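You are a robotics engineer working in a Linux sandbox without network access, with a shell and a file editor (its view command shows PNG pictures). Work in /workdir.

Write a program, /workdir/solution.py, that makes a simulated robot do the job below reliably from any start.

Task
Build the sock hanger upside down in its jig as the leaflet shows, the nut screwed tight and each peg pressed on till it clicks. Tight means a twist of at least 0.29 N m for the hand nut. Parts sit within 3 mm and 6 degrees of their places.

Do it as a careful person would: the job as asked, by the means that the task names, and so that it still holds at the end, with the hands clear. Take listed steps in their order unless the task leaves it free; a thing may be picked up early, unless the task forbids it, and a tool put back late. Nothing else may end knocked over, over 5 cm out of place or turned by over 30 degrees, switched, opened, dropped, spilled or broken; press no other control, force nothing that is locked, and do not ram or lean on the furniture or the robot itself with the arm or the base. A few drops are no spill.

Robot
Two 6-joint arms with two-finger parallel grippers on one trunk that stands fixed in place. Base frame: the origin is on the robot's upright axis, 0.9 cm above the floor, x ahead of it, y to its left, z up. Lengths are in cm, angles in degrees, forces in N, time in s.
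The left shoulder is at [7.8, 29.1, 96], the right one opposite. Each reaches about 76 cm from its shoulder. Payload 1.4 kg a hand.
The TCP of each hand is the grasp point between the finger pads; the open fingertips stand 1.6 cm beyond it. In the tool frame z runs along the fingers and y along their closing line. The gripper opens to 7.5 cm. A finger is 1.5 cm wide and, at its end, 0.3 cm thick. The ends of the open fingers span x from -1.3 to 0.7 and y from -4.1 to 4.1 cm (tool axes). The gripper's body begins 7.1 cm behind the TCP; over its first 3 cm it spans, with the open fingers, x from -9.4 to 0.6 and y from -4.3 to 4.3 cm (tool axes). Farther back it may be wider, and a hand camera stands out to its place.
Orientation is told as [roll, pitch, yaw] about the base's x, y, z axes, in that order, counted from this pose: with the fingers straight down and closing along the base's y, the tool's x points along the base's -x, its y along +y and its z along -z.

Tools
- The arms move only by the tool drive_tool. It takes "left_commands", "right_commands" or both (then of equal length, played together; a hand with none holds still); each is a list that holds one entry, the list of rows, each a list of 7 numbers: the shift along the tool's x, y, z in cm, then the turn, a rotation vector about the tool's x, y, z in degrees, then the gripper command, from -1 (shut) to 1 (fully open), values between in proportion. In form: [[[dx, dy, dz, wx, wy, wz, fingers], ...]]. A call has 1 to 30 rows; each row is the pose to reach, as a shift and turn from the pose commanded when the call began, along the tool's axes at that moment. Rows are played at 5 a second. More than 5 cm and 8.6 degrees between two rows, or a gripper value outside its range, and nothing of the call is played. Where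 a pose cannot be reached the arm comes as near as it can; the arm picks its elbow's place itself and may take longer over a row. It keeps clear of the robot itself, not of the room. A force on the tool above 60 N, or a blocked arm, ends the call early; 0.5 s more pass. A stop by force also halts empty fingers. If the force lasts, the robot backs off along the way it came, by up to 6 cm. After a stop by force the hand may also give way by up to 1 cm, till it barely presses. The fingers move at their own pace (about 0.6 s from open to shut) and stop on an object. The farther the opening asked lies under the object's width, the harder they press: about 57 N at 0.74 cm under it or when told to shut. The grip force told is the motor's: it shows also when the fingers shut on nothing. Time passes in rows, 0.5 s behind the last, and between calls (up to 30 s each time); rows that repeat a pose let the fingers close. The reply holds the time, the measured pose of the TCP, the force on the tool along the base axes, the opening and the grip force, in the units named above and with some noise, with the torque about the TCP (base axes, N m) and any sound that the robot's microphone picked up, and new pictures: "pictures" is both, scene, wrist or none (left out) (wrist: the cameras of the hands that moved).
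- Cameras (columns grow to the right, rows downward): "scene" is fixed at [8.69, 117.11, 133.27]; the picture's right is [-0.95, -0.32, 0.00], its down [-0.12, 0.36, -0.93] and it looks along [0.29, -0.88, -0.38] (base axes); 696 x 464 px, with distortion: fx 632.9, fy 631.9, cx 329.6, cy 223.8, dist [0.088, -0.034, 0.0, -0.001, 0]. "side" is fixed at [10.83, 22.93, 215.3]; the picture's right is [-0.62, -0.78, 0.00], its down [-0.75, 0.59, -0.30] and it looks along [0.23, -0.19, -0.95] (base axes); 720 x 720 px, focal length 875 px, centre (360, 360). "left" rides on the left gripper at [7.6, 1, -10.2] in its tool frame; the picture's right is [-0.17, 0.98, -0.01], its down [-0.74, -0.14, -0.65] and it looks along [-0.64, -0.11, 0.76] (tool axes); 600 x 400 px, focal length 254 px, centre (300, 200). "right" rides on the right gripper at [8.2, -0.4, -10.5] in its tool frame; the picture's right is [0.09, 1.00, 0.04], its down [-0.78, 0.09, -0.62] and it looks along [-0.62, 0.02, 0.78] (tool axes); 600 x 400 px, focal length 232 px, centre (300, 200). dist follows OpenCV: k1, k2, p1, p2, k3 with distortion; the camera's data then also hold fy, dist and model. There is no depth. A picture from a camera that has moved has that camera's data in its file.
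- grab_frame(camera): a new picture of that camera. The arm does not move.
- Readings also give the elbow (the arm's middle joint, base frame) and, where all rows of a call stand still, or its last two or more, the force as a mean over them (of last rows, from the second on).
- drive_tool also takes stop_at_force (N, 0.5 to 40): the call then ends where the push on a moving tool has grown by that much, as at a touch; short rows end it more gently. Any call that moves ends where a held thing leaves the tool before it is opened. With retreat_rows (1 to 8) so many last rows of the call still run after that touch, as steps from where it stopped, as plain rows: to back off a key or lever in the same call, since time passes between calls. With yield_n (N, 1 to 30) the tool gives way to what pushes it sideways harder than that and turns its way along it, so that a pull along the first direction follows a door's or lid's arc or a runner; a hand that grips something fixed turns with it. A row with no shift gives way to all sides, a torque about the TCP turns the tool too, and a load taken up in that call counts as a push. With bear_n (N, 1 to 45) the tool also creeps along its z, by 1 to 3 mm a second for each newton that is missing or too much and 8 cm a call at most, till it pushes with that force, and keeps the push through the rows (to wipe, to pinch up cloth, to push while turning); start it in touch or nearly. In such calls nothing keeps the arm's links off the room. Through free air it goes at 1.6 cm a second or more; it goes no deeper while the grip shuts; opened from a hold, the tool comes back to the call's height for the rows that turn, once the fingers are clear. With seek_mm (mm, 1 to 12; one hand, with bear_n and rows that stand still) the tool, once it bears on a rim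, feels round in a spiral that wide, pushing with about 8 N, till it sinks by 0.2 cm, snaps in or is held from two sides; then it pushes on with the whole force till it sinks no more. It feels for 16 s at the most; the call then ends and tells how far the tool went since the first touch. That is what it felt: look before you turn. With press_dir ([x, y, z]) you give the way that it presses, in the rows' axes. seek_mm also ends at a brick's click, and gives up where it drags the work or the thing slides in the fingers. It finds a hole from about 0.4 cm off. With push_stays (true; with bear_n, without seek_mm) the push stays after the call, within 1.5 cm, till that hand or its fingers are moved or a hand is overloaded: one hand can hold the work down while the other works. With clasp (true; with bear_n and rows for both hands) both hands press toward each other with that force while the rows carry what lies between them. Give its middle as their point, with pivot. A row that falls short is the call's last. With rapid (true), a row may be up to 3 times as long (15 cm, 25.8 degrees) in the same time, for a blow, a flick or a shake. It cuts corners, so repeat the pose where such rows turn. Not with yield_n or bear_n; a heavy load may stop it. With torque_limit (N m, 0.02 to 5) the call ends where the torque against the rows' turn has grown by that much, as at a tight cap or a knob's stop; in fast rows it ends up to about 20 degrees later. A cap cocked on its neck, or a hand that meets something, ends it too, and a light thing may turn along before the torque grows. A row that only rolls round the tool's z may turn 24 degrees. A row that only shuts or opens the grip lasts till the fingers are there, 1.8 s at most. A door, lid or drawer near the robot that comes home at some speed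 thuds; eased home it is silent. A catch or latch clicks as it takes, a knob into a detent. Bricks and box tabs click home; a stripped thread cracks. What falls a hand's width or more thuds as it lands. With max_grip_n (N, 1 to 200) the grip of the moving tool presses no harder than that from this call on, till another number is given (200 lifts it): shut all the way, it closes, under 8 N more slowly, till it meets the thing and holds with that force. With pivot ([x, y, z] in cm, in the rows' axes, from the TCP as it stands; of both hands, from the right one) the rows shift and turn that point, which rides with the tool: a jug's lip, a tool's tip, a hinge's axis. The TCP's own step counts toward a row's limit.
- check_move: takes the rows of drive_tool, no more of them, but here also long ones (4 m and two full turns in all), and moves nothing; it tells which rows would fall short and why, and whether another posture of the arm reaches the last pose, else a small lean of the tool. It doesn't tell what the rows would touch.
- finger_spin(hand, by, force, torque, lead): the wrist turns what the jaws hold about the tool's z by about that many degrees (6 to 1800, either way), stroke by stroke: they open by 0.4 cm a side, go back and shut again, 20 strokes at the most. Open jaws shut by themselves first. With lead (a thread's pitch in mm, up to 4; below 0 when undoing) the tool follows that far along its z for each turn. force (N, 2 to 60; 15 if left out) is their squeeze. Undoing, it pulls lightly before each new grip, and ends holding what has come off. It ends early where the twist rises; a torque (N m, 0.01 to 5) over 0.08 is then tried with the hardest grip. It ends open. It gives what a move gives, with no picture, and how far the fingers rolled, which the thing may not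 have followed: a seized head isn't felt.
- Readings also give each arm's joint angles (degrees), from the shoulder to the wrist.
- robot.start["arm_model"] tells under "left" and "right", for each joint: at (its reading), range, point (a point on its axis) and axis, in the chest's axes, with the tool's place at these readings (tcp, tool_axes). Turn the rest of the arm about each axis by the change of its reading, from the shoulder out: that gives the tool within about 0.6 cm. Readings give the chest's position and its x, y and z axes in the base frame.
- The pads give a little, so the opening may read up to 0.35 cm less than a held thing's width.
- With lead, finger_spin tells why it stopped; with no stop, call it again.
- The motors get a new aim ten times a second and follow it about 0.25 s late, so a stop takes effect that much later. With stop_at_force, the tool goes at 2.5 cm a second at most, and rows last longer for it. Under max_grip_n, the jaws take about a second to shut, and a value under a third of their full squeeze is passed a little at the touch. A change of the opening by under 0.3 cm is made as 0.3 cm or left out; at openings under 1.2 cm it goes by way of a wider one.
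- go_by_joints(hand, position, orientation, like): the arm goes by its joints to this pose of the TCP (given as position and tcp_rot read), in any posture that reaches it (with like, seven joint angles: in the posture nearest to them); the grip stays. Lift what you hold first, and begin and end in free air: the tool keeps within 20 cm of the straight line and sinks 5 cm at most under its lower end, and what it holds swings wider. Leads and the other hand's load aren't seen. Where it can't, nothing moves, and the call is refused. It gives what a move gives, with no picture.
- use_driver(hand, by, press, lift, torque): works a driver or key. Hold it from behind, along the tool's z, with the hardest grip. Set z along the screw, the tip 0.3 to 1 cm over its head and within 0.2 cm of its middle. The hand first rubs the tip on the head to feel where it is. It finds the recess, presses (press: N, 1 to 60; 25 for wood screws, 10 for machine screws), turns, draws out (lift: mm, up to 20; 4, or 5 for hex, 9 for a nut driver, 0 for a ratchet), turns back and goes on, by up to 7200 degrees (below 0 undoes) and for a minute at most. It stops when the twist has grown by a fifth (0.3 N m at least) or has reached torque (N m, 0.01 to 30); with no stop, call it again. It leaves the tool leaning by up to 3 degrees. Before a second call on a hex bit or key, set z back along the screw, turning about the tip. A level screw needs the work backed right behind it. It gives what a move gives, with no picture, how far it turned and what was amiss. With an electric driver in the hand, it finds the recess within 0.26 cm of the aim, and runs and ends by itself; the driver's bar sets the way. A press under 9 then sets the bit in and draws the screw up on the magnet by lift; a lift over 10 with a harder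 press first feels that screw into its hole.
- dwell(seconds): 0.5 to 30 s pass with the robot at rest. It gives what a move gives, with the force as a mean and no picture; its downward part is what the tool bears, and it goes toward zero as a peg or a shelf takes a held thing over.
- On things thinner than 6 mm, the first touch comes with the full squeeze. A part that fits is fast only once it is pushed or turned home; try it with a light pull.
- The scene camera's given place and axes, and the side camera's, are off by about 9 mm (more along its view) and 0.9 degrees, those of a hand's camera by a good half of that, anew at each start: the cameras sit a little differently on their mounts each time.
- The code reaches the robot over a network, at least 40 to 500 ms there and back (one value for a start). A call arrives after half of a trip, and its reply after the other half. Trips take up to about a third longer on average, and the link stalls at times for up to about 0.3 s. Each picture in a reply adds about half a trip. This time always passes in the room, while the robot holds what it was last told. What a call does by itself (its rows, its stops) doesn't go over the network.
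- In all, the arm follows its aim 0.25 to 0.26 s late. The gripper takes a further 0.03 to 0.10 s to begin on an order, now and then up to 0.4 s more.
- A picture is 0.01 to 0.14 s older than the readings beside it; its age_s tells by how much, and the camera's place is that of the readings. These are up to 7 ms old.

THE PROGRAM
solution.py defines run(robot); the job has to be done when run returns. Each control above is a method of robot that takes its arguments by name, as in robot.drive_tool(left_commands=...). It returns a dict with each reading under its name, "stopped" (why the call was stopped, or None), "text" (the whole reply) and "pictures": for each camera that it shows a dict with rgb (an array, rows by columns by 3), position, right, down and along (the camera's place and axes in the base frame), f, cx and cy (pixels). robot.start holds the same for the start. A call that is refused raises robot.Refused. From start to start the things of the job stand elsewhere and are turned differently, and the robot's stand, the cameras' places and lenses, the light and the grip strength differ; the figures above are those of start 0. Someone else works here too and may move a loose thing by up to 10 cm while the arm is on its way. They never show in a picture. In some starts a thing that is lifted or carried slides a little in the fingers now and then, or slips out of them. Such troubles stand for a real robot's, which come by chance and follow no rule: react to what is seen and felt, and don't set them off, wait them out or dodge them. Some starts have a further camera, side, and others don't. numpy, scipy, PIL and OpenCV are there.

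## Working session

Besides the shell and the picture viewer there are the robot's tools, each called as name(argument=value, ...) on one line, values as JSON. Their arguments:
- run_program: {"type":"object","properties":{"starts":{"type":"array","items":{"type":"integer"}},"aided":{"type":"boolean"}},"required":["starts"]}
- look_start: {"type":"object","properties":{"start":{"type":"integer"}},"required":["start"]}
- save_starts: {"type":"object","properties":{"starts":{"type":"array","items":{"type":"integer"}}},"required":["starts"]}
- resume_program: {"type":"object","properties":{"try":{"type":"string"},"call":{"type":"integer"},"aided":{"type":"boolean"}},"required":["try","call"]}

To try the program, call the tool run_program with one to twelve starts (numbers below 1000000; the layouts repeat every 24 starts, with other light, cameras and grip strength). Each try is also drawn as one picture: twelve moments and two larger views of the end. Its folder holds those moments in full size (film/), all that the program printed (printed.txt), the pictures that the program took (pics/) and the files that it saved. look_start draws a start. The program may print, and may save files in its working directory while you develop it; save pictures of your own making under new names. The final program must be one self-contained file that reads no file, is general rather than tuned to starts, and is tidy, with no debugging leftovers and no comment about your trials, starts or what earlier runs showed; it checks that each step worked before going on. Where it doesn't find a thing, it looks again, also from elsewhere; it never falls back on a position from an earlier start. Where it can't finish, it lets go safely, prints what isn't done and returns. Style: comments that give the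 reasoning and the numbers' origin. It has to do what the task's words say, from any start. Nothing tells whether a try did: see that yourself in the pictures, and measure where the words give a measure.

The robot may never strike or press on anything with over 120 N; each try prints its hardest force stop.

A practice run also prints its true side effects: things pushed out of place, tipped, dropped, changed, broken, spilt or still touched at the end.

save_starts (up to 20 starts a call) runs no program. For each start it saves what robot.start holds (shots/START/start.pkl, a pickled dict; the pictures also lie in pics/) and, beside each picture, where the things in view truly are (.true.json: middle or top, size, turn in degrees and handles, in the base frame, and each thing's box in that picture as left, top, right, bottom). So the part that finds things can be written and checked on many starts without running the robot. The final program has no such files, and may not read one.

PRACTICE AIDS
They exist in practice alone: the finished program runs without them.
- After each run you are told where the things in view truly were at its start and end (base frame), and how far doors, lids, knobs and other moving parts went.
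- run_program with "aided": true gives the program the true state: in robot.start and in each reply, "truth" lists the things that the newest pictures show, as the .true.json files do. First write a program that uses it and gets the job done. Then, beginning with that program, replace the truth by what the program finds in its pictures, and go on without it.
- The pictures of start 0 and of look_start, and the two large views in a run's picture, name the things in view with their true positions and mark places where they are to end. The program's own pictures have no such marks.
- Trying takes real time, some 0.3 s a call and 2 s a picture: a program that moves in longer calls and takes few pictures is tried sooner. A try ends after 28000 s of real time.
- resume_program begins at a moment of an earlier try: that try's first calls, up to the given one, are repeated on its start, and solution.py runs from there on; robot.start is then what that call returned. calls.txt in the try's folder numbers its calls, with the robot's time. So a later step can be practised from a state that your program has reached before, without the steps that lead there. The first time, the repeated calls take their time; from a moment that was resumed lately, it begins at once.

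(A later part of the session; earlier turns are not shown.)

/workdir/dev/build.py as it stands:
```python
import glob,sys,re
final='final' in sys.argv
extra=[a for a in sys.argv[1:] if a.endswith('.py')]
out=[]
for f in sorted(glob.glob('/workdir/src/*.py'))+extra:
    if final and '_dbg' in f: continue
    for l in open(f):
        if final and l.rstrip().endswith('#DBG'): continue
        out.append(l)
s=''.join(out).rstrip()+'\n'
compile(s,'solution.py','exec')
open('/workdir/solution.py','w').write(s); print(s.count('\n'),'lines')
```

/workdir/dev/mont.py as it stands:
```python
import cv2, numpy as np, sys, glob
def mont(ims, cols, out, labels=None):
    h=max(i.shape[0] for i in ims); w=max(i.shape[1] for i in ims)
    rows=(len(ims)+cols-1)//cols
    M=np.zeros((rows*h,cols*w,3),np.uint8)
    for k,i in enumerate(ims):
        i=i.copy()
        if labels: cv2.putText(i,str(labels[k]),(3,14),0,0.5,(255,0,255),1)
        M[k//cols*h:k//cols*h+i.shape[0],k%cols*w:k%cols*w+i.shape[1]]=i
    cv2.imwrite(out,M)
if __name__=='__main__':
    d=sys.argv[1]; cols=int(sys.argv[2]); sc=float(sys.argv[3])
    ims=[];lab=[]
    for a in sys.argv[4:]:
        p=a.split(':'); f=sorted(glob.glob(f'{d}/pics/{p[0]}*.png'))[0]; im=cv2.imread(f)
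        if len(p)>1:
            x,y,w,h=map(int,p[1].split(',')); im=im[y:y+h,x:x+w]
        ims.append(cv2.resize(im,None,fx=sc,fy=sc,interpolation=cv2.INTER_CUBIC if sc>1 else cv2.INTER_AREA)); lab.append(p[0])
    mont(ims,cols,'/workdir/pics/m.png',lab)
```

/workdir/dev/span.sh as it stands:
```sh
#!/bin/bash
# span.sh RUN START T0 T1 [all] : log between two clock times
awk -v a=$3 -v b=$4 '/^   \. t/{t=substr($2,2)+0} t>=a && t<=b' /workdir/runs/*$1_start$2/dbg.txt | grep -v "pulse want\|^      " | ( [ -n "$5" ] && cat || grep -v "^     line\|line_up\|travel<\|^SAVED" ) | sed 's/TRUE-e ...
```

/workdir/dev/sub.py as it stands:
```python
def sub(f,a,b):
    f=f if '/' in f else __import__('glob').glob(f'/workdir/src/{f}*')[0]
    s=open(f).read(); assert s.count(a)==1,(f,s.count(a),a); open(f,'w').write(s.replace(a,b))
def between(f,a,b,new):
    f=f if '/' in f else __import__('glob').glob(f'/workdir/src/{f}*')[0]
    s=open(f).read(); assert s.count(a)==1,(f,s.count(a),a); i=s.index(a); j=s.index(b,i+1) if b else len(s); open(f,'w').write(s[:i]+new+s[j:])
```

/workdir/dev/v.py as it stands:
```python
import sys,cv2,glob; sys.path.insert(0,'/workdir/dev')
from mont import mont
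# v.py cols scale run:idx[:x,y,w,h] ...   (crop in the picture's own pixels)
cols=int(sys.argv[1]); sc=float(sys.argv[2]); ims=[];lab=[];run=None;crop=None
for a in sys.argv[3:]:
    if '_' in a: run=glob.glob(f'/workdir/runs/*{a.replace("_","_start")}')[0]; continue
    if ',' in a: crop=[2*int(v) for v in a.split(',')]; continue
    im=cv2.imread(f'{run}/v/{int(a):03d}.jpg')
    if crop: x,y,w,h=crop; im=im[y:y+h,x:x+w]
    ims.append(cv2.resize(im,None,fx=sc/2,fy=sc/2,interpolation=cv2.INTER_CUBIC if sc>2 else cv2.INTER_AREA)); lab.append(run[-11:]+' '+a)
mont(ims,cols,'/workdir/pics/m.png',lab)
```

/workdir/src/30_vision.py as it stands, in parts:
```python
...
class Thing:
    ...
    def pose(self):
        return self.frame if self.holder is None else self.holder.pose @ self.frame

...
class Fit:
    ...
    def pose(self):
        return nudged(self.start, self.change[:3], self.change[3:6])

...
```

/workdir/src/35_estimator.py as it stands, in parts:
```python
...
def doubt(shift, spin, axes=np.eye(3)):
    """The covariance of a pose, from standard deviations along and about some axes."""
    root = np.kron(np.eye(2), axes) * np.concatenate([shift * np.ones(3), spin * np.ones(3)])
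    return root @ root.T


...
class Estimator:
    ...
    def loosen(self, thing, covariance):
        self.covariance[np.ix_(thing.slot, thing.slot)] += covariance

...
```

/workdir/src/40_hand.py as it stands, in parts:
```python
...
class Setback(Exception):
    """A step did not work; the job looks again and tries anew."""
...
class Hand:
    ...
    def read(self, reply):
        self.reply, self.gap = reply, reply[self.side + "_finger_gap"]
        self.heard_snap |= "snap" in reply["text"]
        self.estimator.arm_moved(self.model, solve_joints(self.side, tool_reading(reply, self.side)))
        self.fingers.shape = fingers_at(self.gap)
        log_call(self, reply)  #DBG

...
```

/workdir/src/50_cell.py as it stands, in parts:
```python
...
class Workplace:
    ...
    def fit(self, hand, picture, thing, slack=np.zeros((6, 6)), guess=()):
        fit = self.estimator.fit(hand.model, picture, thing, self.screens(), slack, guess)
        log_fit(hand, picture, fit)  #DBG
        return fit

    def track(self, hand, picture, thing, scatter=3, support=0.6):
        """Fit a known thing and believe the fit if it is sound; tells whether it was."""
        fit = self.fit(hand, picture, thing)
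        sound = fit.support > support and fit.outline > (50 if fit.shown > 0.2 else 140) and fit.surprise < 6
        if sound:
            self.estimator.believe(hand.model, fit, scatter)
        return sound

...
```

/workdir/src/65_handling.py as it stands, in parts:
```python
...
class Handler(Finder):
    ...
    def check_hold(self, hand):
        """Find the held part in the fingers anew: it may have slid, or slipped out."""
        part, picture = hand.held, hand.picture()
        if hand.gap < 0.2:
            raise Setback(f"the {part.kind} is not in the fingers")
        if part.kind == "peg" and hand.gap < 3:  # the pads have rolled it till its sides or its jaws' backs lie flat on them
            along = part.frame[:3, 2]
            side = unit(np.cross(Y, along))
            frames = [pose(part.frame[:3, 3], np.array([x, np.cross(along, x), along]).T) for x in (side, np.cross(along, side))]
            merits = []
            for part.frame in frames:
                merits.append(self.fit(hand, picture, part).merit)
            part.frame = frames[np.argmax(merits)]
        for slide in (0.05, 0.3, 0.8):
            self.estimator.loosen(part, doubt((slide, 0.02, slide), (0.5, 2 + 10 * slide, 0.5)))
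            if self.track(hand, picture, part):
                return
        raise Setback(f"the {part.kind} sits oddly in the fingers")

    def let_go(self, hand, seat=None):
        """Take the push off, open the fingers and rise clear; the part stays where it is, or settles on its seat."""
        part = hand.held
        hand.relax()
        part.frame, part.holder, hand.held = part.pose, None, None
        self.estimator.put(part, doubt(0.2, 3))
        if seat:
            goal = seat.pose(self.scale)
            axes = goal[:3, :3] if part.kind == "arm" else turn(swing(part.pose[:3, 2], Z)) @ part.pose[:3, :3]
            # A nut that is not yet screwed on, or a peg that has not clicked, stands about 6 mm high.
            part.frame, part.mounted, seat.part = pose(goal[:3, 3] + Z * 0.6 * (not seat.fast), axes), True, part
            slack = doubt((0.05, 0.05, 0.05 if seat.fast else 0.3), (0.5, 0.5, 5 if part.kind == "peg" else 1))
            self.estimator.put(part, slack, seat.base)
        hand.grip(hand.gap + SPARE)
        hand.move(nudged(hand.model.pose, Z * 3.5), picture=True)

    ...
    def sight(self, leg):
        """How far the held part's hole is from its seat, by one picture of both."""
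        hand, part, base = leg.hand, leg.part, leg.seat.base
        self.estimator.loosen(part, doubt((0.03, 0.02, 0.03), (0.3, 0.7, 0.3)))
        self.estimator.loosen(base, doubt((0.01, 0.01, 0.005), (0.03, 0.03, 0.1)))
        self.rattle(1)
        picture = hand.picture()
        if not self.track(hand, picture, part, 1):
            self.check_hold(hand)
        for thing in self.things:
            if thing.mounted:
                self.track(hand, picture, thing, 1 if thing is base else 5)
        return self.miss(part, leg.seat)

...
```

```bash
cd /workdir && cat > /tmp/e.py <<'EOF'
exec(open('/workdir/dev/sub.py').read())
between('65','        for slide in (0.05, 0.3, 0.8):','    def let_go','''        slides = [((slide, 0.02, slide), (0.5, 2 + 10 * slide, 0.5)) for slide in (0.05, 0.3, 0.8)]
        fits = [self.fit(hand, picture, part, doubt(*slide, hand.model.pose[:3, :3])) for slide in slides]
        best = np.argmax([fit.merit - 0.05 * rank for rank, fit in enumerate(fits)])
        self.estimator.loosen(part, doubt(*slides[best]))
        # Glare may take half of its edges, and the hub may hide nearly all of it.
        if not self.track(hand, picture, part, support=0.45) and fits[0].outline > 70:
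            raise Setback(f"the {part.kind} sits oddly in the fingers")

''')
sub('65','self.track(hand, picture, thing, 1 if thing is base else 5)','self.track(hand, picture, thing, 1 if thing is base else 5, 0.45 if thing is self.hub else 0.6)')
EOF
python /tmp/e.py && python dev/build.py && sed -n '/def check_hold/,/def let_go/p' src/65_handling.py | tail -14
```

```text
2495 lines
            frames = [pose(part.frame[:3, 3], np.array([x, np.cross(along, x), along]).T) for x in (side, np.cross(along, side))]
            merits = []
            for part.frame in frames:
                merits.append(self.fit(hand, picture, part).merit)
            part.frame = frames[np.argmax(merits)]
        slides = [((slide, 0.02, slide), (0.5, 2 + 10 * slide, 0.5)) for slide in (0.05, 0.3, 0.8)]
        fits = [self.fit(hand, picture, part, doubt(*slide, hand.model.pose[:3, :3])) for slide in slides]
        best = np.argmax([fit.merit - 0.05 * rank for rank, fit in enumerate(fits)])
        self.estimator.loosen(part, doubt(*slides[best]))
        # Glare may take half of its edges, and the hub may hide nearly all of it.
        if not self.track(hand, picture, part, support=0.45) and fits[0].outline > 70:
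            raise Setback(f"the {part.kind} sits oddly in the fingers")

    def let_go(self, hand, seat=None):
```

run_program(starts=[1,2,12,4], aided=true)

```text
start 1: the program ran to its end; ended at 1764 s after 1091 calls; force stops 1, the hardest at 60 N; side effects: none; picture: runs/028_start1/film.png
truly, at the start (base frame, cm): hanger arm middle [47.1, 7.4, 75.4], turned -170.0 degrees; hanger arm middle [66.1, 11.6, 75.4], turned 134.0 degrees; hanger arm middle [38.2, 17.1, 75.4], turned -74.0 degrees; hanger arm middle [64.8, 21.1, 75.4], turned 15.0 degrees; clamp disc middle [46.2, 17.2, 74.8], turned 146.0 degrees; swivel peg middle [52.9, -38.6, 76.0], turned -130.0 degrees; swivel peg middle [34.7, -40.1, 75.1], turned 57.0 degrees; swivel peg middle [63.2, -39.0, 75.1], turned 106.0 degrees; swivel peg middle [51.0, -54.4, 75.1], turned 52.0 degrees; swivel peg middle [52.5, -18.6, 76.1], turned -133.0 degrees; swivel peg middle [43.5, -49.8, 75.1], turned 167.0 degrees; swivel peg middle [42.4, -32.3, 76.0], turned 163.0 degrees; swivel peg middle [34.4, -51.4, 75.1], turned 88.0 degrees; hand nut middle [34.2, -25.4, 75.7], turned -96.0 degrees; swivel peg middle [60.1, -29.7, 75.1], turned -86.0 degrees; pin board middle [47.8, -35.7, 75.2], turned -85.0 degrees
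truly, at the end (base frame, cm): hanger arm middle [57.1, -15.7, 83.6], turned -43.0 degrees; hanger arm middle [43.6, -2.8, 83.6], turned 135.0 degrees; hanger arm middle [56.8, -2.6, 83.6], turned 45.0 degrees; hanger arm middle [43.7, -16.1, 83.6], turned -134.0 degrees; clamp disc middle [50.2, -9.4, 84.1], turned -142.0 degrees; swivel peg middle [56.5, -15.2, 86.5], turned -170.0 degrees; swivel peg middle [61.7, -20.0, 86.5], turned -177.0 degrees; swivel peg middle [44.1, -3.4, 86.5], turned 149.0 degrees; swivel peg middle [39.1, 1.6, 86.5], turned -166.0 degrees; swivel peg middle [44.3, -15.5, 86.5], turned -88.0 degrees; swivel peg middle [39.4, -20.6, 86.5], turned -88.0 degrees; swivel peg middle [56.2, -3.2, 86.5], turned 151.0 degrees; swivel peg middle [61.2, 1.8, 86.5], turned 149.0 degrees; hand nut middle [50.2, -9.4, 85.9], turned 28.0 degrees; swivel peg middle [50.2, -9.4, 89.1], turned -89.0 degrees; pin board middle [47.8, -35.7, 75.2], turned -85.0 degrees
The sock hanger is built: the nut is tight and every peg is home.

start 2: the program ran to its end; ended at 1325 s after 655 calls; force stops 0; side effects: none; picture: runs/028_start2/film.png
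truly, at the start (base frame, cm): hanger arm middle [56.2, 8.6, 75.4], turned -97.0 degrees; hanger arm middle [23.4, 19.0, 75.4], turned -70.0 degrees; hanger arm middle [42.6, 24.7, 75.4], turned -167.0 degrees; hanger arm middle [36.9, 19.2, 75.4], turned -163.0 degrees; clamp disc middle [30.3, 26.6, 74.8], turned -9.0 degrees; swivel peg middle [39.8, -6.6, 76.1], turned -179.0 degrees; swivel peg middle [41.3, 13.0, 76.1], turned 177.0 degrees; swivel peg middle [29.1, -1.5, 76.1], turned -69.0 degrees; swivel peg middle [55.0, -25.4, 75.1], turned -11.0 degrees; swivel peg middle [38.0, -38.2, 75.1], turned 133.0 degrees; swivel peg middle [58.2, -33.8, 75.1], turned 7.0 degrees; swivel peg middle [46.4, -6.8, 76.1], turned -40.0 degrees; swivel peg middle [55.9, -11.4, 75.1], turned 15.0 degrees; hand nut middle [57.0, -2.4, 75.7], turned -128.0 degrees; swivel peg middle [23.6, 4.9, 75.1], turned -114.0 degrees; hanger hub middle [40.7, 3.3, 80.2], turned -85.0 degrees
truly, at the end (base frame, cm): hanger arm middle [34.0, 8.6, 82.8], turned 141.0 degrees; hanger arm middle [47.2, -2.1, 82.8], turned -39.0 degrees; hanger arm middle [46.1, 9.9, 82.8], turned 50.0 degrees; hanger arm middle [35.2, -3.3, 82.8], turned -130.0 degrees; clamp disc middle [40.6, 3.3, 83.3], turned 76.0 degrees; swivel peg middle [34.6, 8.2, 85.6], turned 81.0 degrees; swivel peg middle [51.7, -5.8, 85.5], turned 81.0 degrees; swivel peg middle [35.7, -2.7, 85.6], turned -70.0 degrees; swivel peg middle [31.5, -7.6, 85.6], turned -55.0 degrees; swivel peg middle [46.7, -1.6, 85.5], turned -69.0 degrees; swivel peg middle [49.7, 14.3, 85.5], turned -174.0 degrees; swivel peg middle [45.6, 9.3, 85.6], turned -159.0 degrees; swivel peg middle [29.5, 12.2, 85.6], turned 110.0 degrees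; hand nut middle [40.6, 3.3, 85.0], turned 79.0 degrees; swivel peg middle [40.7, 3.2, 87.9], turned 114.0 degrees; pin board middle [39.2, -24.0, 75.2], turned -85.0 degrees
The sock hanger is built: the nut is tight and every peg is home.

start 12: the program crashed; ended at 3016 s after 1056 calls; force stops 0; side effects: hanger hub tipped; hanger hub was pushed out of place; hanger yellow is still touched; hanger arm is still touched; picture: runs/028_start12/film.png
truly, at the start (base frame, cm): hanger arm middle [43.6, 36.5, 75.0], turned -109.0 degrees; hanger arm middle [49.4, 30.6, 75.0], turned -94.0 degrees; hanger arm middle [57.4, 36.4, 75.0], turned -121.0 degrees; hanger arm middle [59.1, 18.1, 75.0], turned 173.0 degrees; clamp disc middle [67.1, 25.7, 74.3], turned 103.0 degrees; swivel peg middle [68.1, -29.8, 74.6], turned -121.0 degrees; swivel peg middle [68.6, -21.0, 74.6], turned 57.0 degrees; swivel peg middle [49.2, -6.9, 75.7], turned 161.0 degrees; swivel peg middle [42.2, -38.4, 74.6], turned 131.0 degrees; swivel peg middle [28.3, -24.0, 74.6], turned 167.0 degrees; swivel peg middle [40.6, -11.8, 74.6], turned 144.0 degrees; swivel peg middle [50.8, -14.8, 75.0], turned 103.0 degrees; swivel peg middle [37.0, 12.5, 74.6], turned 20.0 degrees; hand nut middle [61.6, -23.6, 75.2], turned -18.0 degrees; swivel peg middle [34.7, -35.2, 74.6], turned 173.0 degrees; hanger hub middle [52.4, 2.8, 80.1], turned -102.0 degrees
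truly, at the end (base frame, cm): hanger arm middle [55.8, 3.7, 90.9], turned -68.0 degrees; hanger arm middle [62.0, 13.0, 83.5], turned 16.0 degrees; hanger arm middle [44.0, 8.7, 86.3], turned -169.0 degrees; hanger arm middle [50.1, 17.4, 79.4], turned 115.0 degrees; clamp disc middle [53.1, 10.9, 85.5], turned 77.0 degrees; swivel peg middle [50.3, 18.6, 82.2], turned -177.0 degrees; swivel peg middle [68.6, -21.0, 74.6], turned 57.0 degrees; swivel peg middle [43.6, -1.0, 83.1], turned 124.0 degrees; swivel peg middle [42.2, -38.4, 74.6], turned 131.0 degrees; swivel peg middle [55.5, 6.2, 92.7], turned -153.0 degrees; swivel peg middle [40.6, -11.8, 74.6], turned 144.0 degrees; swivel peg middle [61.1, 14.7, 85.9], turned 130.0 degrees; swivel peg middle [37.0, 12.5, 74.6], turned 20.0 degrees; hand nut middle [53.0, 12.1, 86.9], turned 63.0 degrees; swivel peg middle [34.7, -35.2, 74.6], turned 173.0 degrees; hanger hub middle [53.2, 8.7, 82.9], turned -125.0 degrees
Traceback (most recent call last):
  File "solution.py", line 2362, in persist
    if step(*arguments):
       ~~~~^^^^^^^^^^^^
  File "solution.py", line 2336, in fill
    self.advance(material, [seat for seat in seats if seat.part is None])
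    ~~~~~~~~~~~~^^^^^^^^^^^^^^^^^^^^^^^^^^^^^^^^^^^^^^^^^^^^^^^^^^^^^^^^^
  File "solution.py", line 2319, in advance
    self.carry(min(legs, key=lambda leg: leg.cost))
    ~~~~~~~~~~^^^^^^^^^^^^^^^^^^^^^^^^^^^^^^^^^^^^^
  File "solution.py", line 2281, in carry
    self.mount(leg)
    ~~~~~~~~~~^^^^^
  File "solution.py", line 2270, in mount
    raise Setback("the peg has slipped off its stud")
<run_path>.Setback: the peg has slipped off its stud

During handling of the above exception, another exception occurred:

Traceback (most recent call last):
  File "solution.py", line 2391, in run
    job.build()
    ~~~~~~~~~^^
  File "solution.py", line 2373, in build
    self.persist(self.fill, material)
    ~~~~~~~~~~~~^^^^^^^^^^^^^^^^^^^^^
  File "solution.py", line 2366, in persist
    dbg("SETBACK", setback); DBG["setbacks"] += 1; assert DBG["setbacks"] < DBG["most"]  #DBG
                                                          ^^^^^^^^^^^^^^^^^^^^^^^^^^^^^
AssertionError

start 4: the program ran to its end; ended at 2295 s after 1465 calls; force stops 0; side effects: none; picture: runs/028_start4/film.png
truly, at the start (base frame, cm): hanger arm middle [25.7, 30.4, 74.4], turned -103.0 degrees; hanger arm middle [42.5, 24.8, 74.4], turned -11.0 degrees; hanger arm middle [38.4, 35.5, 74.4], turned 171.0 degrees; hanger arm middle [38.4, 16.6, 74.4], turned 161.0 degrees; clamp disc middle [62.1, 25.4, 73.8], turned -113.0 degrees; swivel peg middle [35.0, -17.8, 74.1], turned -108.0 degrees; swivel peg middle [30.2, -37.2, 74.1], turned -120.0 degrees; swivel peg middle [49.2, -3.7, 75.0], turned -72.0 degrees; swivel peg middle [22.0, -1.2, 74.1], turned 80.0 degrees; swivel peg middle [49.1, -16.9, 74.9], turned 96.0 degrees; swivel peg middle [33.6, -38.6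, 74.1], turned 112.0 degrees; swivel peg middle [42.2, -23.3, 74.9], turned 171.0 degrees; swivel peg middle [34.5, -23.5, 74.1], turned -83.0 degrees; hand nut middle [30.8, -1.0, 75.6], turned 59.0 degrees; swivel peg middle [49.4, 17.3, 74.1], turned -168.0 degrees; hanger hub middle [40.0, 0.8, 79.2], turned -93.0 degrees
truly, at the end (base frame, cm): hanger arm middle [45.9, -5.5, 81.9], turned -46.0 degrees; hanger arm middle [46.6, 6.6, 81.9], turned 40.0 degrees; hanger arm middle [34.0, 7.2, 81.9], turned 134.0 degrees; hanger arm middle [33.3, -4.7, 81.9], turned -141.0 degrees; clamp disc middle [39.9, 0.8, 82.4], turned 140.0 degrees; swivel peg middle [34.5, 6.7, 84.7], turned 144.0 degrees; swivel peg middle [51.0, 10.3, 84.7], turned -80.0 degrees; swivel peg middle [46.0, 6.1, 84.7], turned 122.0 degrees; swivel peg middle [28.7, -8.4, 84.7], turned -51.0 degrees; swivel peg middle [33.9, -4.3, 84.7], turned -63.0 degrees; swivel peg middle [29.9, 11.4, 84.7], turned 61.0 degrees; swivel peg middle [45.4, -5.0, 84.7], turned -77.0 degrees; swivel peg middle [50.0, -9.8, 84.7], turned -158.0 degrees; hand nut middle [40.0, 0.9, 84.1], turned 24.0 degrees; swivel peg middle [40.0, 1.0, 87.1], turned 83.0 degrees
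The sock hanger is built: the nut is tight and every peg is home.
```

```bash
cd /workdir && python dev/brief.py 028 12; python dev/brief.py 028 4
```

```text
  76 STOCK 1.054 
  76 CLEAR? blue [34.34 11.99 74.66] 9.9 9.1
  76 v198  teal l x-2.4 y180 t-24 s0/0 (49,31) c3.5 seat |hlC
 121 v207  teal l x-2.4 y0 t34 s20/0 (43,37) c8.1 seat |hlC
 153 v216  teal l x-2.4 y180 t34 s0/0 (59,19) c1.6 seat |hlC
 183 v226  teal l x-2.4 y180 t34 s0/0 (57,37) c2.3 seat |hlC
 219 v235  orange l x0.0 y0 t44 s0/0 (67,27) c1.5 seat |hlwC
 250 v247  dark r x0.0 y0 t44 s45/0 (62,-23) c1.9 seat |hlC
 282 v256  TIGHTEN left (0, 0.4, 0, 42) 33 -93 |oooooooooooooooooooooT
 650 v278  yellow r x2.9 y0 t44 s0/0 (52,-17) c11.1 relay |T
 684 v283  yellow l x2.9 y0 t-12 s0/0 (39,22) c0.9 seat |hls(14)C
 730 v293  yellow r x2.9 y0 t0 s-30/0 (32,-24) c8.2 seat |hls(16)C
 783 v303  yellow r x2.9 y180 t12 s-10/0 (52,-7) c11.6 relay | !the fingers have missed the peg
 804 v306  yellow r x2.9 y180 t44 s-20/0 (70,-26) c13.1 relay |T
 829 v311  yellow r x2.9 y0 t-12 s0/0 (58,-30) c1.4 seat |hls(16)C
 874 v321  yellow r x2.9 y180 t12 s-10/0 (52,-7) c3.9 seat | !the fingers have missed the peg
 891 v322  yellow r x2.9 y180 t12 s-10/0 (52,-7) c6.0 seat | !the fingers have missed the peg
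 910 v327  RAKE yellow [47.59 -0.74 75.51] cost 38.5 right tip [0.47 0.62 1.1 ] s |
 979 v334  RAKE yellow [47.42 -0.86 75.69] cost 40.4 right tip [0.22 0.55 0.93] s |
1050 v342  RAKE yellow [47.49 -0.85 75.66] cost 40.4 right tip [0.22 0.55 0.98] s |
1126 v349  RAKE yellow [47.57 -0.85 75.65] cost 40.3 right tip [0.22 0.55 0.98] s |
1267 v365  RAKE yellow [47.49 -0.9 75.64] cost 40.3 right tip [0.22 0.55 1. ] shi |
1347 v373  RAKE yellow [47.55 -0.83 75.64] cost 40.4 right tip [0.22 0.55 1.01] s |
1398 v378  RAKE yellow [47.56 -0.81 75.63] cost 37.7 right tip [0.47 0.62 1.01] s |
1457 v384  RAKE yellow [47.48 -0.87 75.65] cost 40.3 right tip [0.22 0.55 0.98] s |
1515 v390  RAKE yellow [47.58 -0.87 75.6 ] cost 37.5 right tip [0.47 0.62 1.03] s |
1604 v400  RAKE yellow [47.55 -0.84 75.61] cost 40.3 right tip [0.22 0.55 1.02] s |
1658 v404  RAKE yellow [47.49 -0.82 75.62] cost 40.4 right tip [0.22 0.55 1.01] s |
1723 v411  RAKE yellow [47.56 -0.86 75.62] cost 40.3 right tip [0.22 0.55 1.01] s |
1810 v420  RAKE yellow [47.45 -0.85 75.64] cost 40.4 right tip [0.22 0.55 0.99] s |
1902 v430  RAKE yellow [47.44 -0.86 75.66] cost 40.7 right tip [0.22 0.55 0.96] s |
1965 v438  RAKE yellow [47.52 -0.9 75.59] cost 40.3 right tip [0.22 0.55 1.04] sh |
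2017 v444  RAKE yellow [47.55 -0.81 75.63] cost 40.4 right tip [0.22 0.55 1. ] sh |
2066 v448  RAKE yellow [47.54 -0.83 75.7 ] cost 40.4 right tip [0.22 0.55 0.93] s |
2142 v455  RAKE yellow [47.51 -0.84 75.64] cost 40.4 right tip [0.22 0.55 0.98] s |
2239 v467  RAKE yellow [47.74 -1.15 75.33] cost 39.4 right tip [0.48 0.65 0.86] s |
2297 v474  RAKE yellow [47.61 -0.78 75.57] cost 38.2 right tip [0.47 0.62 1.06] s |
2374 v482  RAKE yellow [47.52 -0.8 75.74] cost 40.4 right tip [0.22 0.55 0.88] sh |
2427 v486  RAKE yellow [47.47 -0.84 75.64] cost 40.4 right tip [0.22 0.55 0.98] s | !the peg is not where it was
2494 v493  RAKE yellow [47.56 -0.88 75.71] cost 37.3 right tip [0.47 0.62 0.91] s | !the peg is not where it was
2570 v501  RAKE yellow [47.46 -0.9 75.65] cost 40.3 right tip [0.22 0.55 0.98] sh |
2626 v505  RAKE yellow [47.51 -0.86 75.68] cost 40.4 right tip [0.22 0.55 0.94] s |
2719 v515  RAKE yellow [47.54 -0.82 75.66] cost 40.4 right tip [0.22 0.55 0.97] s |
2802 v523  RAKE yellow [47.6 -0.88 75.67] cost 37.4 right tip [0.47 0.62 0.96] sh |
2837 v525  yellow r x0.8 y0 t44 s0/0 (45,-8) c12.5 relay |T
2868 v531  yellow l x2.9 y0 t-12 s0/0 (39,22) c0.9 seat |hlhlhlhlhl !the peg did not find its pin
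2960 v549  yellow l x2.9 y0 t-24 s0/0 (48,26) c0.9 seat |hlhlhhhl !the peg has slipped off its stud
  65 STOCK 0.978 
  65 CLEAR? yellow [48.16 -0.57 75.17] 22.0 16.1
  65 v196  yellow r x0.8 y180 t12 s-10/0 (48,-1) c16.1 relay |T
  96 v202  teal l x-2.4 y0 t12 s0/0 (42,25) c1.1 seat |hlC
 133 v211  teal l x-2.4 y0 t12 s0/0 (25,31) c2.1 seat |hlC
 167 v220  teal l x-2.4 y180 t12 s0/0 (38,36) c1.5 seat |hllC
 204 v230  teal l x-2.4 y180 t12 s0/0 (38,17) c1.9 seat |hlC
 229 v239  orange l x0.0 y0 t34 s0/0 (62,26) c1.7 seat |hlwC
 259 v249  dark r x0.0 y0 t0 s135/0 (31,-0) c1.2 seat |hlC
 300 v258  TIGHTEN left (0, 0.4, 0, 0) 75 -156 |oooooooooooT
 573 v270  yellow l x2.9 y0 t-24 s0/0 (24,14) c1.1 seat |hlslslslshlslslsC
 684 v294  PRESS left (0, 1.5, 0, 12) 82 -142 |(25)
 705 v296  yellow r x2.9 y180 t44 s0/0 (45,-23) c1.2 seat |hls(22)C
 750 v306  yellow r x2.9 y180 t44 s0/0 (36,-15) c2.8 seat |hlslsC
 813 v319  PRESS left (0, 1.5, 0, 12) 75 -149 |(20)
 844 v321  yellow r x3.7 y180 t12 s-10/0 (49,-19) c6.9 seat |hlslslshlslshlslshlsls(35)C
 993 v350  blue r x2.9 y0 t-12 s0/0 (32,-34) c2.4 seat |hlslshlsC
1065 v366  PRESS left (0, 1.5, 0, 12) 75 -121 |(32)
1097 v368  blue r x2.9 y180 t44 s0/0 (35,-40) c1.6 seat |hlslshlslshlslshlslshlsls !the peg did not find its pin
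1268 v401  blue r x2.9 y0 t-12 s0/0 (34,-20) c1.6 seat |hlslshhlslslshhlslsls !the peg has slipped off its stud
1409 v431  blue r x2.9 y0 t-24 s0/0 (32,-18) c1.2 seat |hlslslslshlslslslslshlslslslshlslslslslshlslslslsls !the peg did not find its pin
1756 v490  blue r x2.9 y0 t-32 s0/0 (33,-18) c1.5 seat |hlslslslsC
1829 v507  PRESS right (0, 1.5, 0, 12) 89 -37 |(28)
1851 v509  blue l x2.9 y180 t34 s0/0 (38,25) c1.4 seat |hlslslshlslshlslshlslshlslsls !the peg did not find its pin
2019 v549  blue l x2.9 y180 t44 s0/0 (38,25) c1.3 seat |hls(32)C
2057 v559  blue r x2.9 y0 t-12 s-10/0 (22,-3) c5.2 seat |hlshlslshlslshls !the peg has slipped off its stud
2190 v584  blue r x2.9 y180 t34 s0/0 (32,-18) c1.3 seat |hls(25)C
2236 v594  red l x2.9 y180 t34 s0/0 (51,19) c2.3 seat |hlsls(22)C
```

```bash
cd /workdir && dev/span.sh 028 4 1105 1240 | grep -v "^ \. " | cut -c1-130; echo; dev/span.sh 028 4 1420 1560 | grep -v "^ \. " | cut -c1-130; echo; dev/span.sh 028 4 2025 2057 | grep -v "^ \. \|press" | cut -c1-130
```

```text
 at grasp err [-0.01 0.05 -0.01] T [-0.34 -0.62 -0.04] tilt 93/92 foot [73.1, 75.0]
 lifted gap 1.02 T [-0.27 -0.74 0.12] tilt 93/91 foot [76.5, 78.3]
 hover [0.18 -0.03 1.47] T [0.01 -0.91 -0.15] tilt 3/0 foot [83.2, 88.5]
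 land [0.15 0.18 1.07] want [0. 0. 0.89] T [0.03 -0.86 -0.14] tilt 2/1 foot [82.8, 88.2]
 sink [0.07 0.26 0.98] T [-0.01 -0.94 -0.14] tilt 0/2 foot [82.8, 88.1]
 land [0.27 0.07 1.25] want [-0. -0.01 0.98] T [-0.08 -0.92 -0.19] tilt 2/5 foot [82.9, 88.3]
 sink [0.16 0.23 1.07] T [-0.02 -0.97 -0.11] tilt 3/6 foot [82.8, 88.2]
 hover [-0.17 -0.04 1.45] T [-0.11 -0.93 -0.21] tilt 3/0 foot [83.1, 88.5]
 land [0.15 0.04 1.18] want [-0.01 -0.03 1.02] T [0.03 -0.94 -0.14] tilt 2/1 foot [82.9, 88.3]
 sink [0.08 0.24 0.93] T [0.01 -1.01 -0.07] tilt 1/2 foot [82.7, 88.0]
 land [0.01 0.18 1.08] want [-0. -0.01 0.98] T [-0.03 -0.98 -0.22] tilt 1/4 foot [82.8, 88.1]
 sink [-0.01 0.28 0.94] T [-0.01 -1.07 -0.08] tilt 2/4 foot [82.7, 88.0]
 hover [-0.22 -0.05 1.41] T [-0.04 -1.04 -0.26] tilt 4/1 foot [83.0, 88.4]
 land [0.04 0.04 1.19] want [-0. -0.01 0.96] T [0.02 -1. -0.13] tilt 2/1 foot [82.9, 88.3]
 sink [0.01 0.23 0.96] T [0.05 -0.96 -0.1 ] tilt 2/2 foot [82.7, 88.0]
 land [0.02 0.17 1.12] want [-0. -0.01 0.95] T [-0.07 -0.97 -0.15] tilt 1/4 foot [82.8, 88.1]
 sink [0.01 0.29 0.93] T [0.05 -0.96 -0.05] tilt 1/5 foot [82.7, 88.0]
 hover [-0.09 -0.24 1.48] T [-0.03 -1. -0.12] tilt 4/0 foot [83.2, 88.6]
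 land [0.13 0.01 1.24] want [-0. -0.01 0.94] T [0.01 -0.97 -0.18] tilt 2/2 foot [82.9, 88.3]
 sink [0.14 0.12 1.18] T [-0.01 -0.98 -0.11] tilt 1/3 foot [82.9, 88.3]
 land [-0.04 0.18 1.14] want [-0. -0.04 0.95] T [-0.02 -0.99 -0.17] tilt 1/4 foot [82.8, 88.2]
 sink [0.01 0.35 0.95] T [-0.04 -1.01 -0.07] tilt 1/5 foot [82.7, 88.0]
 hover [-0.02 -0.25 1.54] T [-0.03 -1.05 -0.18] tilt 4/0 foot [83.2, 88.6]
 land [-0.13 -0.27 1.24] want [-0. -0.04 0.96] T [-0. -0.99 -0.08] tilt 4/0 foot [82.9, 88.4]
 sink [-0.11 -0.08 1.14] T [-0.01 -1.13 -0.09] tilt 2/2 foot [82.9, 88.3]

 hover [0.01 -0.05 1.43] T [0.03 -0.88 0.14] tilt 1/0 foot [83.5, 88.8]
 land [0.24 0.16 0.85] want [0. 0. 0.89] T [0.02 -0.94 0.14] tilt 0/1 foot [82.8, 88.1]
 sink [0.3 0.17 0.84] T [0.05 -0.93 0.19] tilt 1/2 foot [82.8, 88.1]
 land [0.23 0.21 0.91] want [0. 0. 0.84] T [0.03 -1. 0.11] tilt 1/2 foot [82.9, 88.2]
 sink [0.27 0.16 0.85] T [-0.01 -0.99 0.21] tilt 2/3 foot [82.8, 88.1]
 land [0.07 0.16 0.91] want [-0.02 0. 0.84] T [0.01 -0.94 0.13] tilt 1/2 foot [82.9, 88.2]
 sink [0.23 0.12 0.74] T [-0.02 -1.03 0.22] tilt 2/3 foot [82.7, 88.0]
 land [0.15 0.18 0.91] want [-0.05 -0.02 0.84] T [-0.05 -1.04 0.15] tilt 2/3 foot [82.8, 88.2]
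 sink [0.25 0.12 0.79] T [0.05 -1.03 0.2 ] tilt 2/4 foot [82.7, 88.1]
 hover [-0.21 -0.01 1.22] T [-0.07 -0.98 0.14] tilt 2/0 foot [83.2, 88.5]
 land [0.07 0.08 0.92] want [-0.05 -0.03 0.84] T [0.01 -1.03 0.13] tilt 1/0 foot [82.9, 88.2]
 sink [0.19 0.12 0.79] T [0.02 -0.98 0.18] tilt 0/1 foot [82.7, 88.0]
 land [0.03 0.03 0.96] want [-0.06 -0.02 0.84] T [-0.01 -1.06 0.19] tilt 1/1 foot [82.9, 88.2]
 sink [0.19 0.1 0.79] T [-0.05 -1.04 0.18] tilt 0/1 foot [82.7, 88.0]
 land [0.07 0.06 0.96] want [-0.07 -0.02 0.84] T [-0.03 -0.98 0.11] tilt 0/2 foot [82.9, 88.2]
 sink [0.22 0.11 0.75] T [-0.05 -1.03 0.14] tilt 1/2 foot [82.7, 88.0]
 land [0. 0.09 1.02] want [-0.07 -0.02 0.84] T [-0.02 -0.96 0.17] tilt 0/2 foot [82.9, 88.2]
 sink [0.15 0.1 0.83] T [-0.04 -0.98 0.16] tilt 1/3 foot [82.7, 88.1]
 land [0.04 0.06 1. ] want [-0.1 -0.02 0.84] T [-0.05 -1.03 0.1 ] tilt 1/3 foot [82.9, 88.2]
 sink [0.17 0.11 0.8 ] T [-0.07 -0.99 0.12] tilt 2/4 foot [82.7, 88.0]
 hover [-0.2 0.01 1.21] T [-0.1 -0.96 0.19] tilt 2/0 foot [83.1, 88.4]
 land [0.01 0.08 0.97] want [-0.1 -0.03 0.84] T [-0.06 -1.01 0.22] tilt 1/0 foot [82.9, 88.2]
 sink [0.2 0.12 0.8 ] T [-0.12 -1.05 0.21] tilt 0/1 foot [82.7, 88.0]

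 lifted gap 1.02 T [0.6 -0.64 0.01] tilt 93/92 foot [76.6, 78.5]
 hover [0.12 0.11 1.36] T [0.37 -0.7 -0.23] tilt 4/2 foot [83.2, 88.6]
 land [-0.02 -0.15 0.86] want [0. 0. 0.89] T [0.31 -0.74 -0.22] tilt 3/2 foot [82.7, 88.1]
 sink [-0. -0.18 0.73] T [0.25 -0.75 -0.07] tilt 3/2 foot [82.7, 88.0]
```

```bash
cd /workdir && python dev/v.py 4 2.0 028_4 225,90,150,150 375 376 377 378 440 441 442 443 516 517 555 556
```

```text
(no output)
```

View /workdir/pics/m.png

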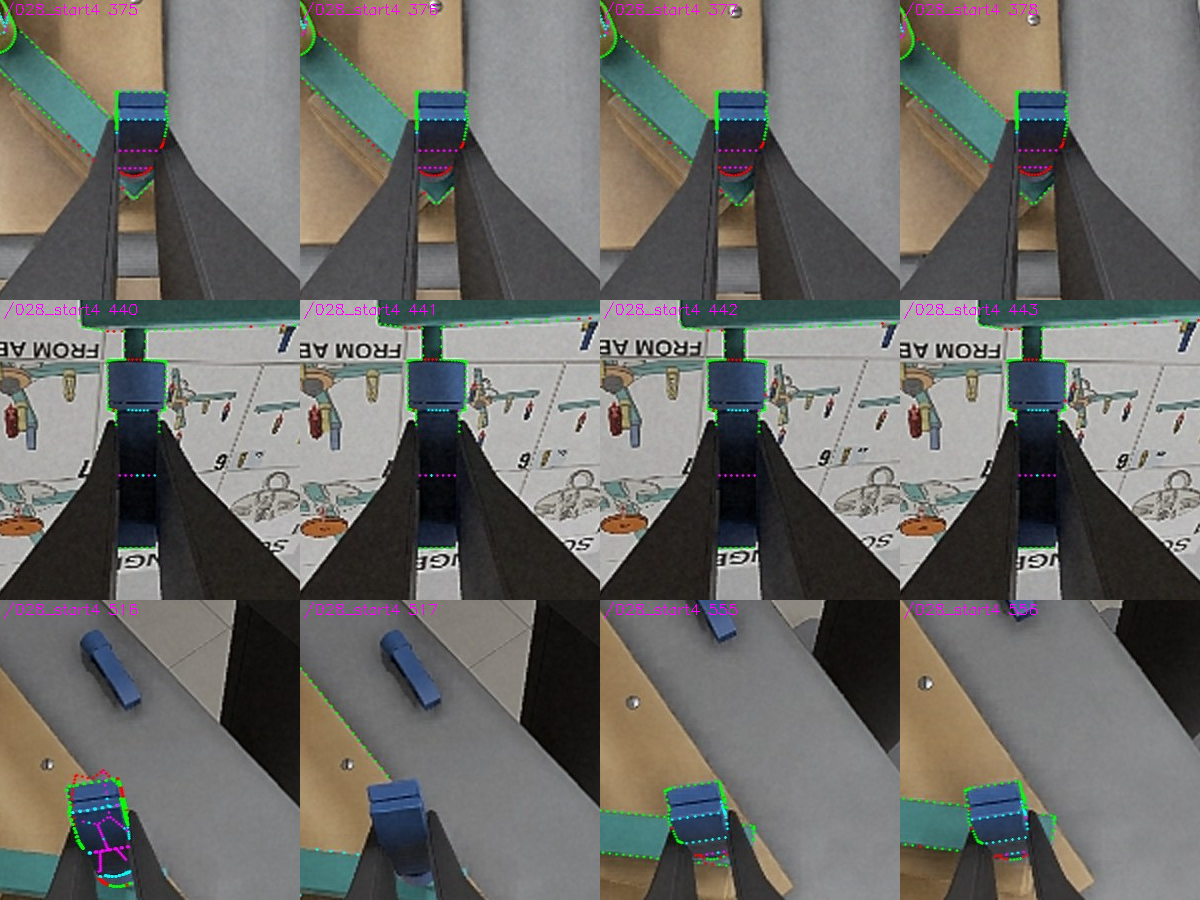

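```bash
cd /workdir && for s in 1 2 4 12; do echo "start $s"; grep "CONFIRM" runs/028_start$s/dbg.txt | tail -n +7 | sed 's/.*tilt/tilt/; s/yaw [-0-9.\/]*//' | tr '\n' ';'; echo; done; dev/span.sh 028 4 1365 1395 | grep -v "^ \. " | cut -c1-130;echo; dev/span.sh 028 4 2150 2175 | grep -v "^ \. " | cut -c1-130;  python dev/brief.py 028 1 | cut -c1-140 | tail -n +2;  python dev/brief.py 028 2 | cut -c1-140 | tail -n +2
```

```text
start 1
tilt 1/0  foot [84.1, 89.8];tilt 1/0  foot [84.1, 89.8];tilt 2/0  foot [83.6, 89.4];tilt 1/0  foot [83.6, 89.4];tilt 2/0  foot [84.1, 89.9];tilt 3/0  foot [84.1, 89.9];tilt 2/0  foot [83.7, 89.4];tilt 2/0  foot [84.1, 89.9];tilt 2/0  foot [86.3, 92.0];
start 2
tilt 0/0  foot [83.7, 86.2];tilt 0/0  foot [83.7, 86.2];tilt 0/0  foot [83.7, 86.2];tilt 1/0  foot [82.9, 88.1];tilt 2/0  foot [82.9, 88.2];tilt 2/0  foot [83.0, 88.2];tilt 4/0  foot [82.9, 88.2];tilt 1/0  foot [82.9, 88.1];tilt 1/0  foot [82.9, 88.2];tilt 2/0  foot [82.9, 88.2];tilt 3/0  foot [82.9, 88.2];tilt 1/0  foot [85.3, 90.5];
start 4
tilt 2/0  foot [82.4, 87.7];tilt 1/0  foot [82.0, 87.3];tilt 2/0  foot [82.4, 87.7];tilt 3/0  foot [82.0, 87.4];tilt 2/0  foot [82.4, 87.7];tilt 2/0  foot [82.5, 87.8];tilt 4/0  foot [82.0, 87.4];tilt 2/0  foot [82.0, 87.4];tilt 3/0  foot [84.4, 89.8];
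start 12
tilt 1/0  foot [83.2, 88.8];tilt 1/0  foot [83.2, 88.8];tilt 1/0  foot [83.2, 88.8];
 land [0.04 -0.1 1.05] want [0.01 0. 1.02] T [0.05 -0.99 0.13] tilt 2/1 foot [82.9, 88.3]
 sink [0.12 -0.06 1.04] T [0.07 -0.98 0.15] tilt 3/3 foot [82.9, 88.3]
 land [-0.38 -0.19 0.99] want [-0.14 -0.2 1.03] T [0.03 -1.03 0.09] tilt 2/2 foot [82.8, 88.2]
 sink [-0.36 -0.18 0.88] T [0.07 -1.05 0.13] tilt 3/3 foot [82.7, 88.1]
 press 9 [3.5, -0.6, 7.0] [-0.36 -0.08 -0.79] False
 press 10 [1.0, 0.1, 9.4] [-0.4 -0.15 -0.88] False
 press 11 [0.5, -0.2, 9.0] [-0.43 -0.15 -0.98] False
 press 13 [-0.1, -0.1, 12.3] [-0.45 -0.15 -1.02] False
 press 14 [0.8, 0.0, 14.7] [-0.65 -0.19 -1.22] False
 press 16 [-0.9, -1.7, 14.6] [-0.72 -0.18 -1.28] False
 press 18 [-1.0, -0.8, 16.1] [-0.75 -0.19 -1.33] False
 press 20 [-1.6, -1.1, 19.0] [-0.77 -0.2 -1.43] False
SETBACK the peg has slipped off its stud

 hover [-0.2 0.08 1.64] T [0. -1.04 -0.18] tilt 5/2 foot [83.4, 88.8]
 land [0.06 -0.27 0.96] want [0.01 -0.08 1.09] T [-0.04 -1.04 -0.1 ] tilt 4/2 foot [82.8, 88.2]
 sink [0.07 -0.26 0.95] T [0.02 -1.1 -0.08] tilt 3/2 foot [82.8, 88.2]
 press 9 [2.3, 1.6, 6.2] [-0.12 -0.31 -0.7 ] False
 press 10 [1.9, 0.7, 6.9] [-0.15 -0.32 -0.73] False
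 press 11 [0.2, 0.1, 8.4] [-0.13 -0.37 -0.75] False
 press 13 [1.2, 1.6, 9.4] [-0.18 -0.39 -0.8 ] False
 press 14 [-0.7, 0.8, 12.9] [-0.17 -0.42 -0.84] False
 press 16 [1.2, 2.1, 10.8] [-0.22 -0.43 -0.87] False
 press 18 [-0.7, 2.0, 15.6] [-0.24 -0.46 -0.9 ] False
 press 20 [-2.1, 2.4, 17.0] [-0.28 -0.46 -0.92] False
 press 22 [0.8, 0.9, 19.0] [-0.51 -0.53 -1.14] False
 press 25 [-0.2, 2.6, 21.1] [-0.59 -0.56 -1.32] False
 press 28 [0.8, 2.4, 24.2] [-0.62 -0.58 -1.36] False
 press 32 [-0.9, 2.0, 26.3] [-0.67 -0.6 -1.4 ] False
SETBACK the peg has slipped off its stud
  67 v198  teal l x-0.8 y60 t20 s0/0 (47,7) c20.0 relay |T
  98 v203  teal r x-2.4 y0 t44 s0/0 (52,8) c1.9 seat |hlC
 133 v212  teal l x-2.4 y0 t12 s0/0 (38,17) c11.8 relay |T
 161 v217  teal r x-2.4 y0 t34 s0/0 (48,8) c1.7 seat |hlC
 195 v226  teal l x-2.4 y0 t34 s0/0 (64,21) c13.4 relay |T
 223 v231  teal r x-2.4 y180 t34 s0/0 (40,16) c2.7 seat |hlC
 263 v242  teal l x-2.4 y180 t44 s0/0 (66,12) c2.3 seat |hlC
 296 v251  orange l x0.0 y0 t44 s270/0 (46,17) c1.8 seat |hlC
 321 v260  dark r x0.0 y0 t24 s45/0 (34,-25) c1.2 seat |hlC
 350 v269  TIGHTEN right (0, 0.4, 0, 24) 103 -51 |oooooooooooooooooooT
 702 v289  yellow r x2.9 y0 t-12 s0/0 (55,-36) c1.4 seat |hlsC
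 746 v300  PRESS right (0, 1.5, 0, 24) 54 -23 |
 768 v302  yellow r x2.9 y180 t44 s0/0 (45,-33) c3.2 seat |hhlsllsC
 830 v317  PRESS right (0, 1.5, 0, 34) 61 -2 |(32)
 857 v319  yellow r x2.9 y180 t44 s0/0 (54,-16) c1.9 seat |hlslshlslshlslshlsls(32)C
 974 v346  yellow r x2.9 y180 t34 s10/0 (64,-42) c4.0 seat |hlshlslshlslshlslslshlslsls !the peg did not find its pin
1138 v381  yellow l x2.9 y180 t44 s0/0 (46,13) c1.4 seat |hlslshlslshlslslshlslslshls !the peg did not find its pin
1346 v416  yellow r x2.9 y180 t44 s0/0 (47,12) c1.5 seat |hls(32)C
1395 v426  blue r x2.9 y0 t-12 s0/0 (33,-43) c1.2 seat |hhlsC
1435 v438  PRESS right (0, 1.5, 0, 34) 40 -23 |(28)
1457 v440  blue r x2.9 y0 t-24 s0/0 (35,-54) c1.9 seat |hlslshlsC
1522 v456  PRESS left (0, 1.5, 0, 42) -2 -51 |(40)
1556 v458  blue r x2.9 y180 t44 s0/0 (46,-50) c1.3 seat |hls(28)C
1605 v468  blue r x2.9 y0 t-12 s20/0 (50,-56) c4.5 seat |hlsC
1651 v479  PRESS left (0, 1.5, 0, 12) 68 -149 |(35)
1682 v481  red r x2.9 y0 t-24 s-20/0 (60,-27) c4.8 seat | !the hand does not get over the peg
1701 v486  red r x2.9 y0 t-12 s-30/0 (60,-27) c6.4 seat | !the hand does not get over the peg
1711 v491  red r x2.9 y180 t34 s-30/0 (60,-27) c6.4 seat |hls(25)C
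  76 CLEAR? blue [ 53.47 -12.74 75.05] 11.6 11.0
  76 v199  teal l x0.6 y0 t24 s0/0 (24,19) c3.2 seat |hlsC
 123 v209  teal l x-2.4 y180 t0 s0/0 (43,24) c1.6 seat |hlC
 157 v218  teal l x-2.4 y180 t12 s0/0 (37,19) c1.7 seat |hlwC
 199 v228  teal r x3.6 y180 t44 s0/0 (56,8) c14.6 relay |T
 233 v234  teal l x-2.4 y180 t12 s0/0 (40,24) c1.4 seat |hlC
 275 v243  orange l x0.0 y0 t12 s270/0 (30,26) c1.5 seat |hlwC
 312 v253  dark l x0.0 y0 t44 s285/0 (57,-3) c2.0 seat |hlsC
 345 v263  TIGHTEN left (0, 0.4, 0, 0) 75 -156 |ooooooooooooo LEFT !the left arm stopped: stopped in row 17 (left hand): the held 
 674 v277  TIGHTEN left (0, 0.4, 0, 0) 75 -156 |o LEFT !the left arm stopped: stopped in row 18 (left hand): the held 
 697 v279  TIGHTEN left (0, 0.4, 0, 0) 75 -156 |o LEFT !the left arm stopped: stopped in row 18 (left hand): the held 
 731 v281  TIGHTEN left (0, 0.4, 0, 0) 75 -156 |ooT
 766 v284  yellow r x2.9 y180 t44 s0/0 (40,-41) c1.5 seat |hlsC
 807 v294  yellow r x3.7 y0 t-12 s0/15 (45,-6) c9.0 seat |hlsls(14)C
 866 v314  yellow r x2.9 y180 t12 s0/0 (28,1) c3.2 seat |hlsls(14)C
 920 v326  yellow l x2.9 y180 t12 s-10/0 (42,-7) c10.0 seat |hlslshlshls(22)C
1010 v344  blue l x2.9 y180 t34 s-20/0 (44,12) c4.6 seat |hl(10)C
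1050 v353  blue r x2.9 y0 t44 s0/0 (55,-35) c10.0 relay |T
1084 v358  blue l x2.9 y0 t-12 s0/0 (34,23) c1.8 seat |hls(14)C
1129 v368  blue r x2.9 y0 t12 s0/0 (52,-26) c10.6 relay |T
1165 v373  blue r x2.9 y180 t34 s0/0 (53,-22) c1.6 seat |hl(11)C
1204 v382  blue r x2.9 y0 t44 s0/0 (53,-13) c10.9 relay |T
1233 v387  blue l x2.9 y0 t-32 s0/0 (30,23) c1.6 seat |hlC
1276 v396  red l x2.9 y0 t-32 s20/0 (25,7) c4.9 seat |hl(13)C
```

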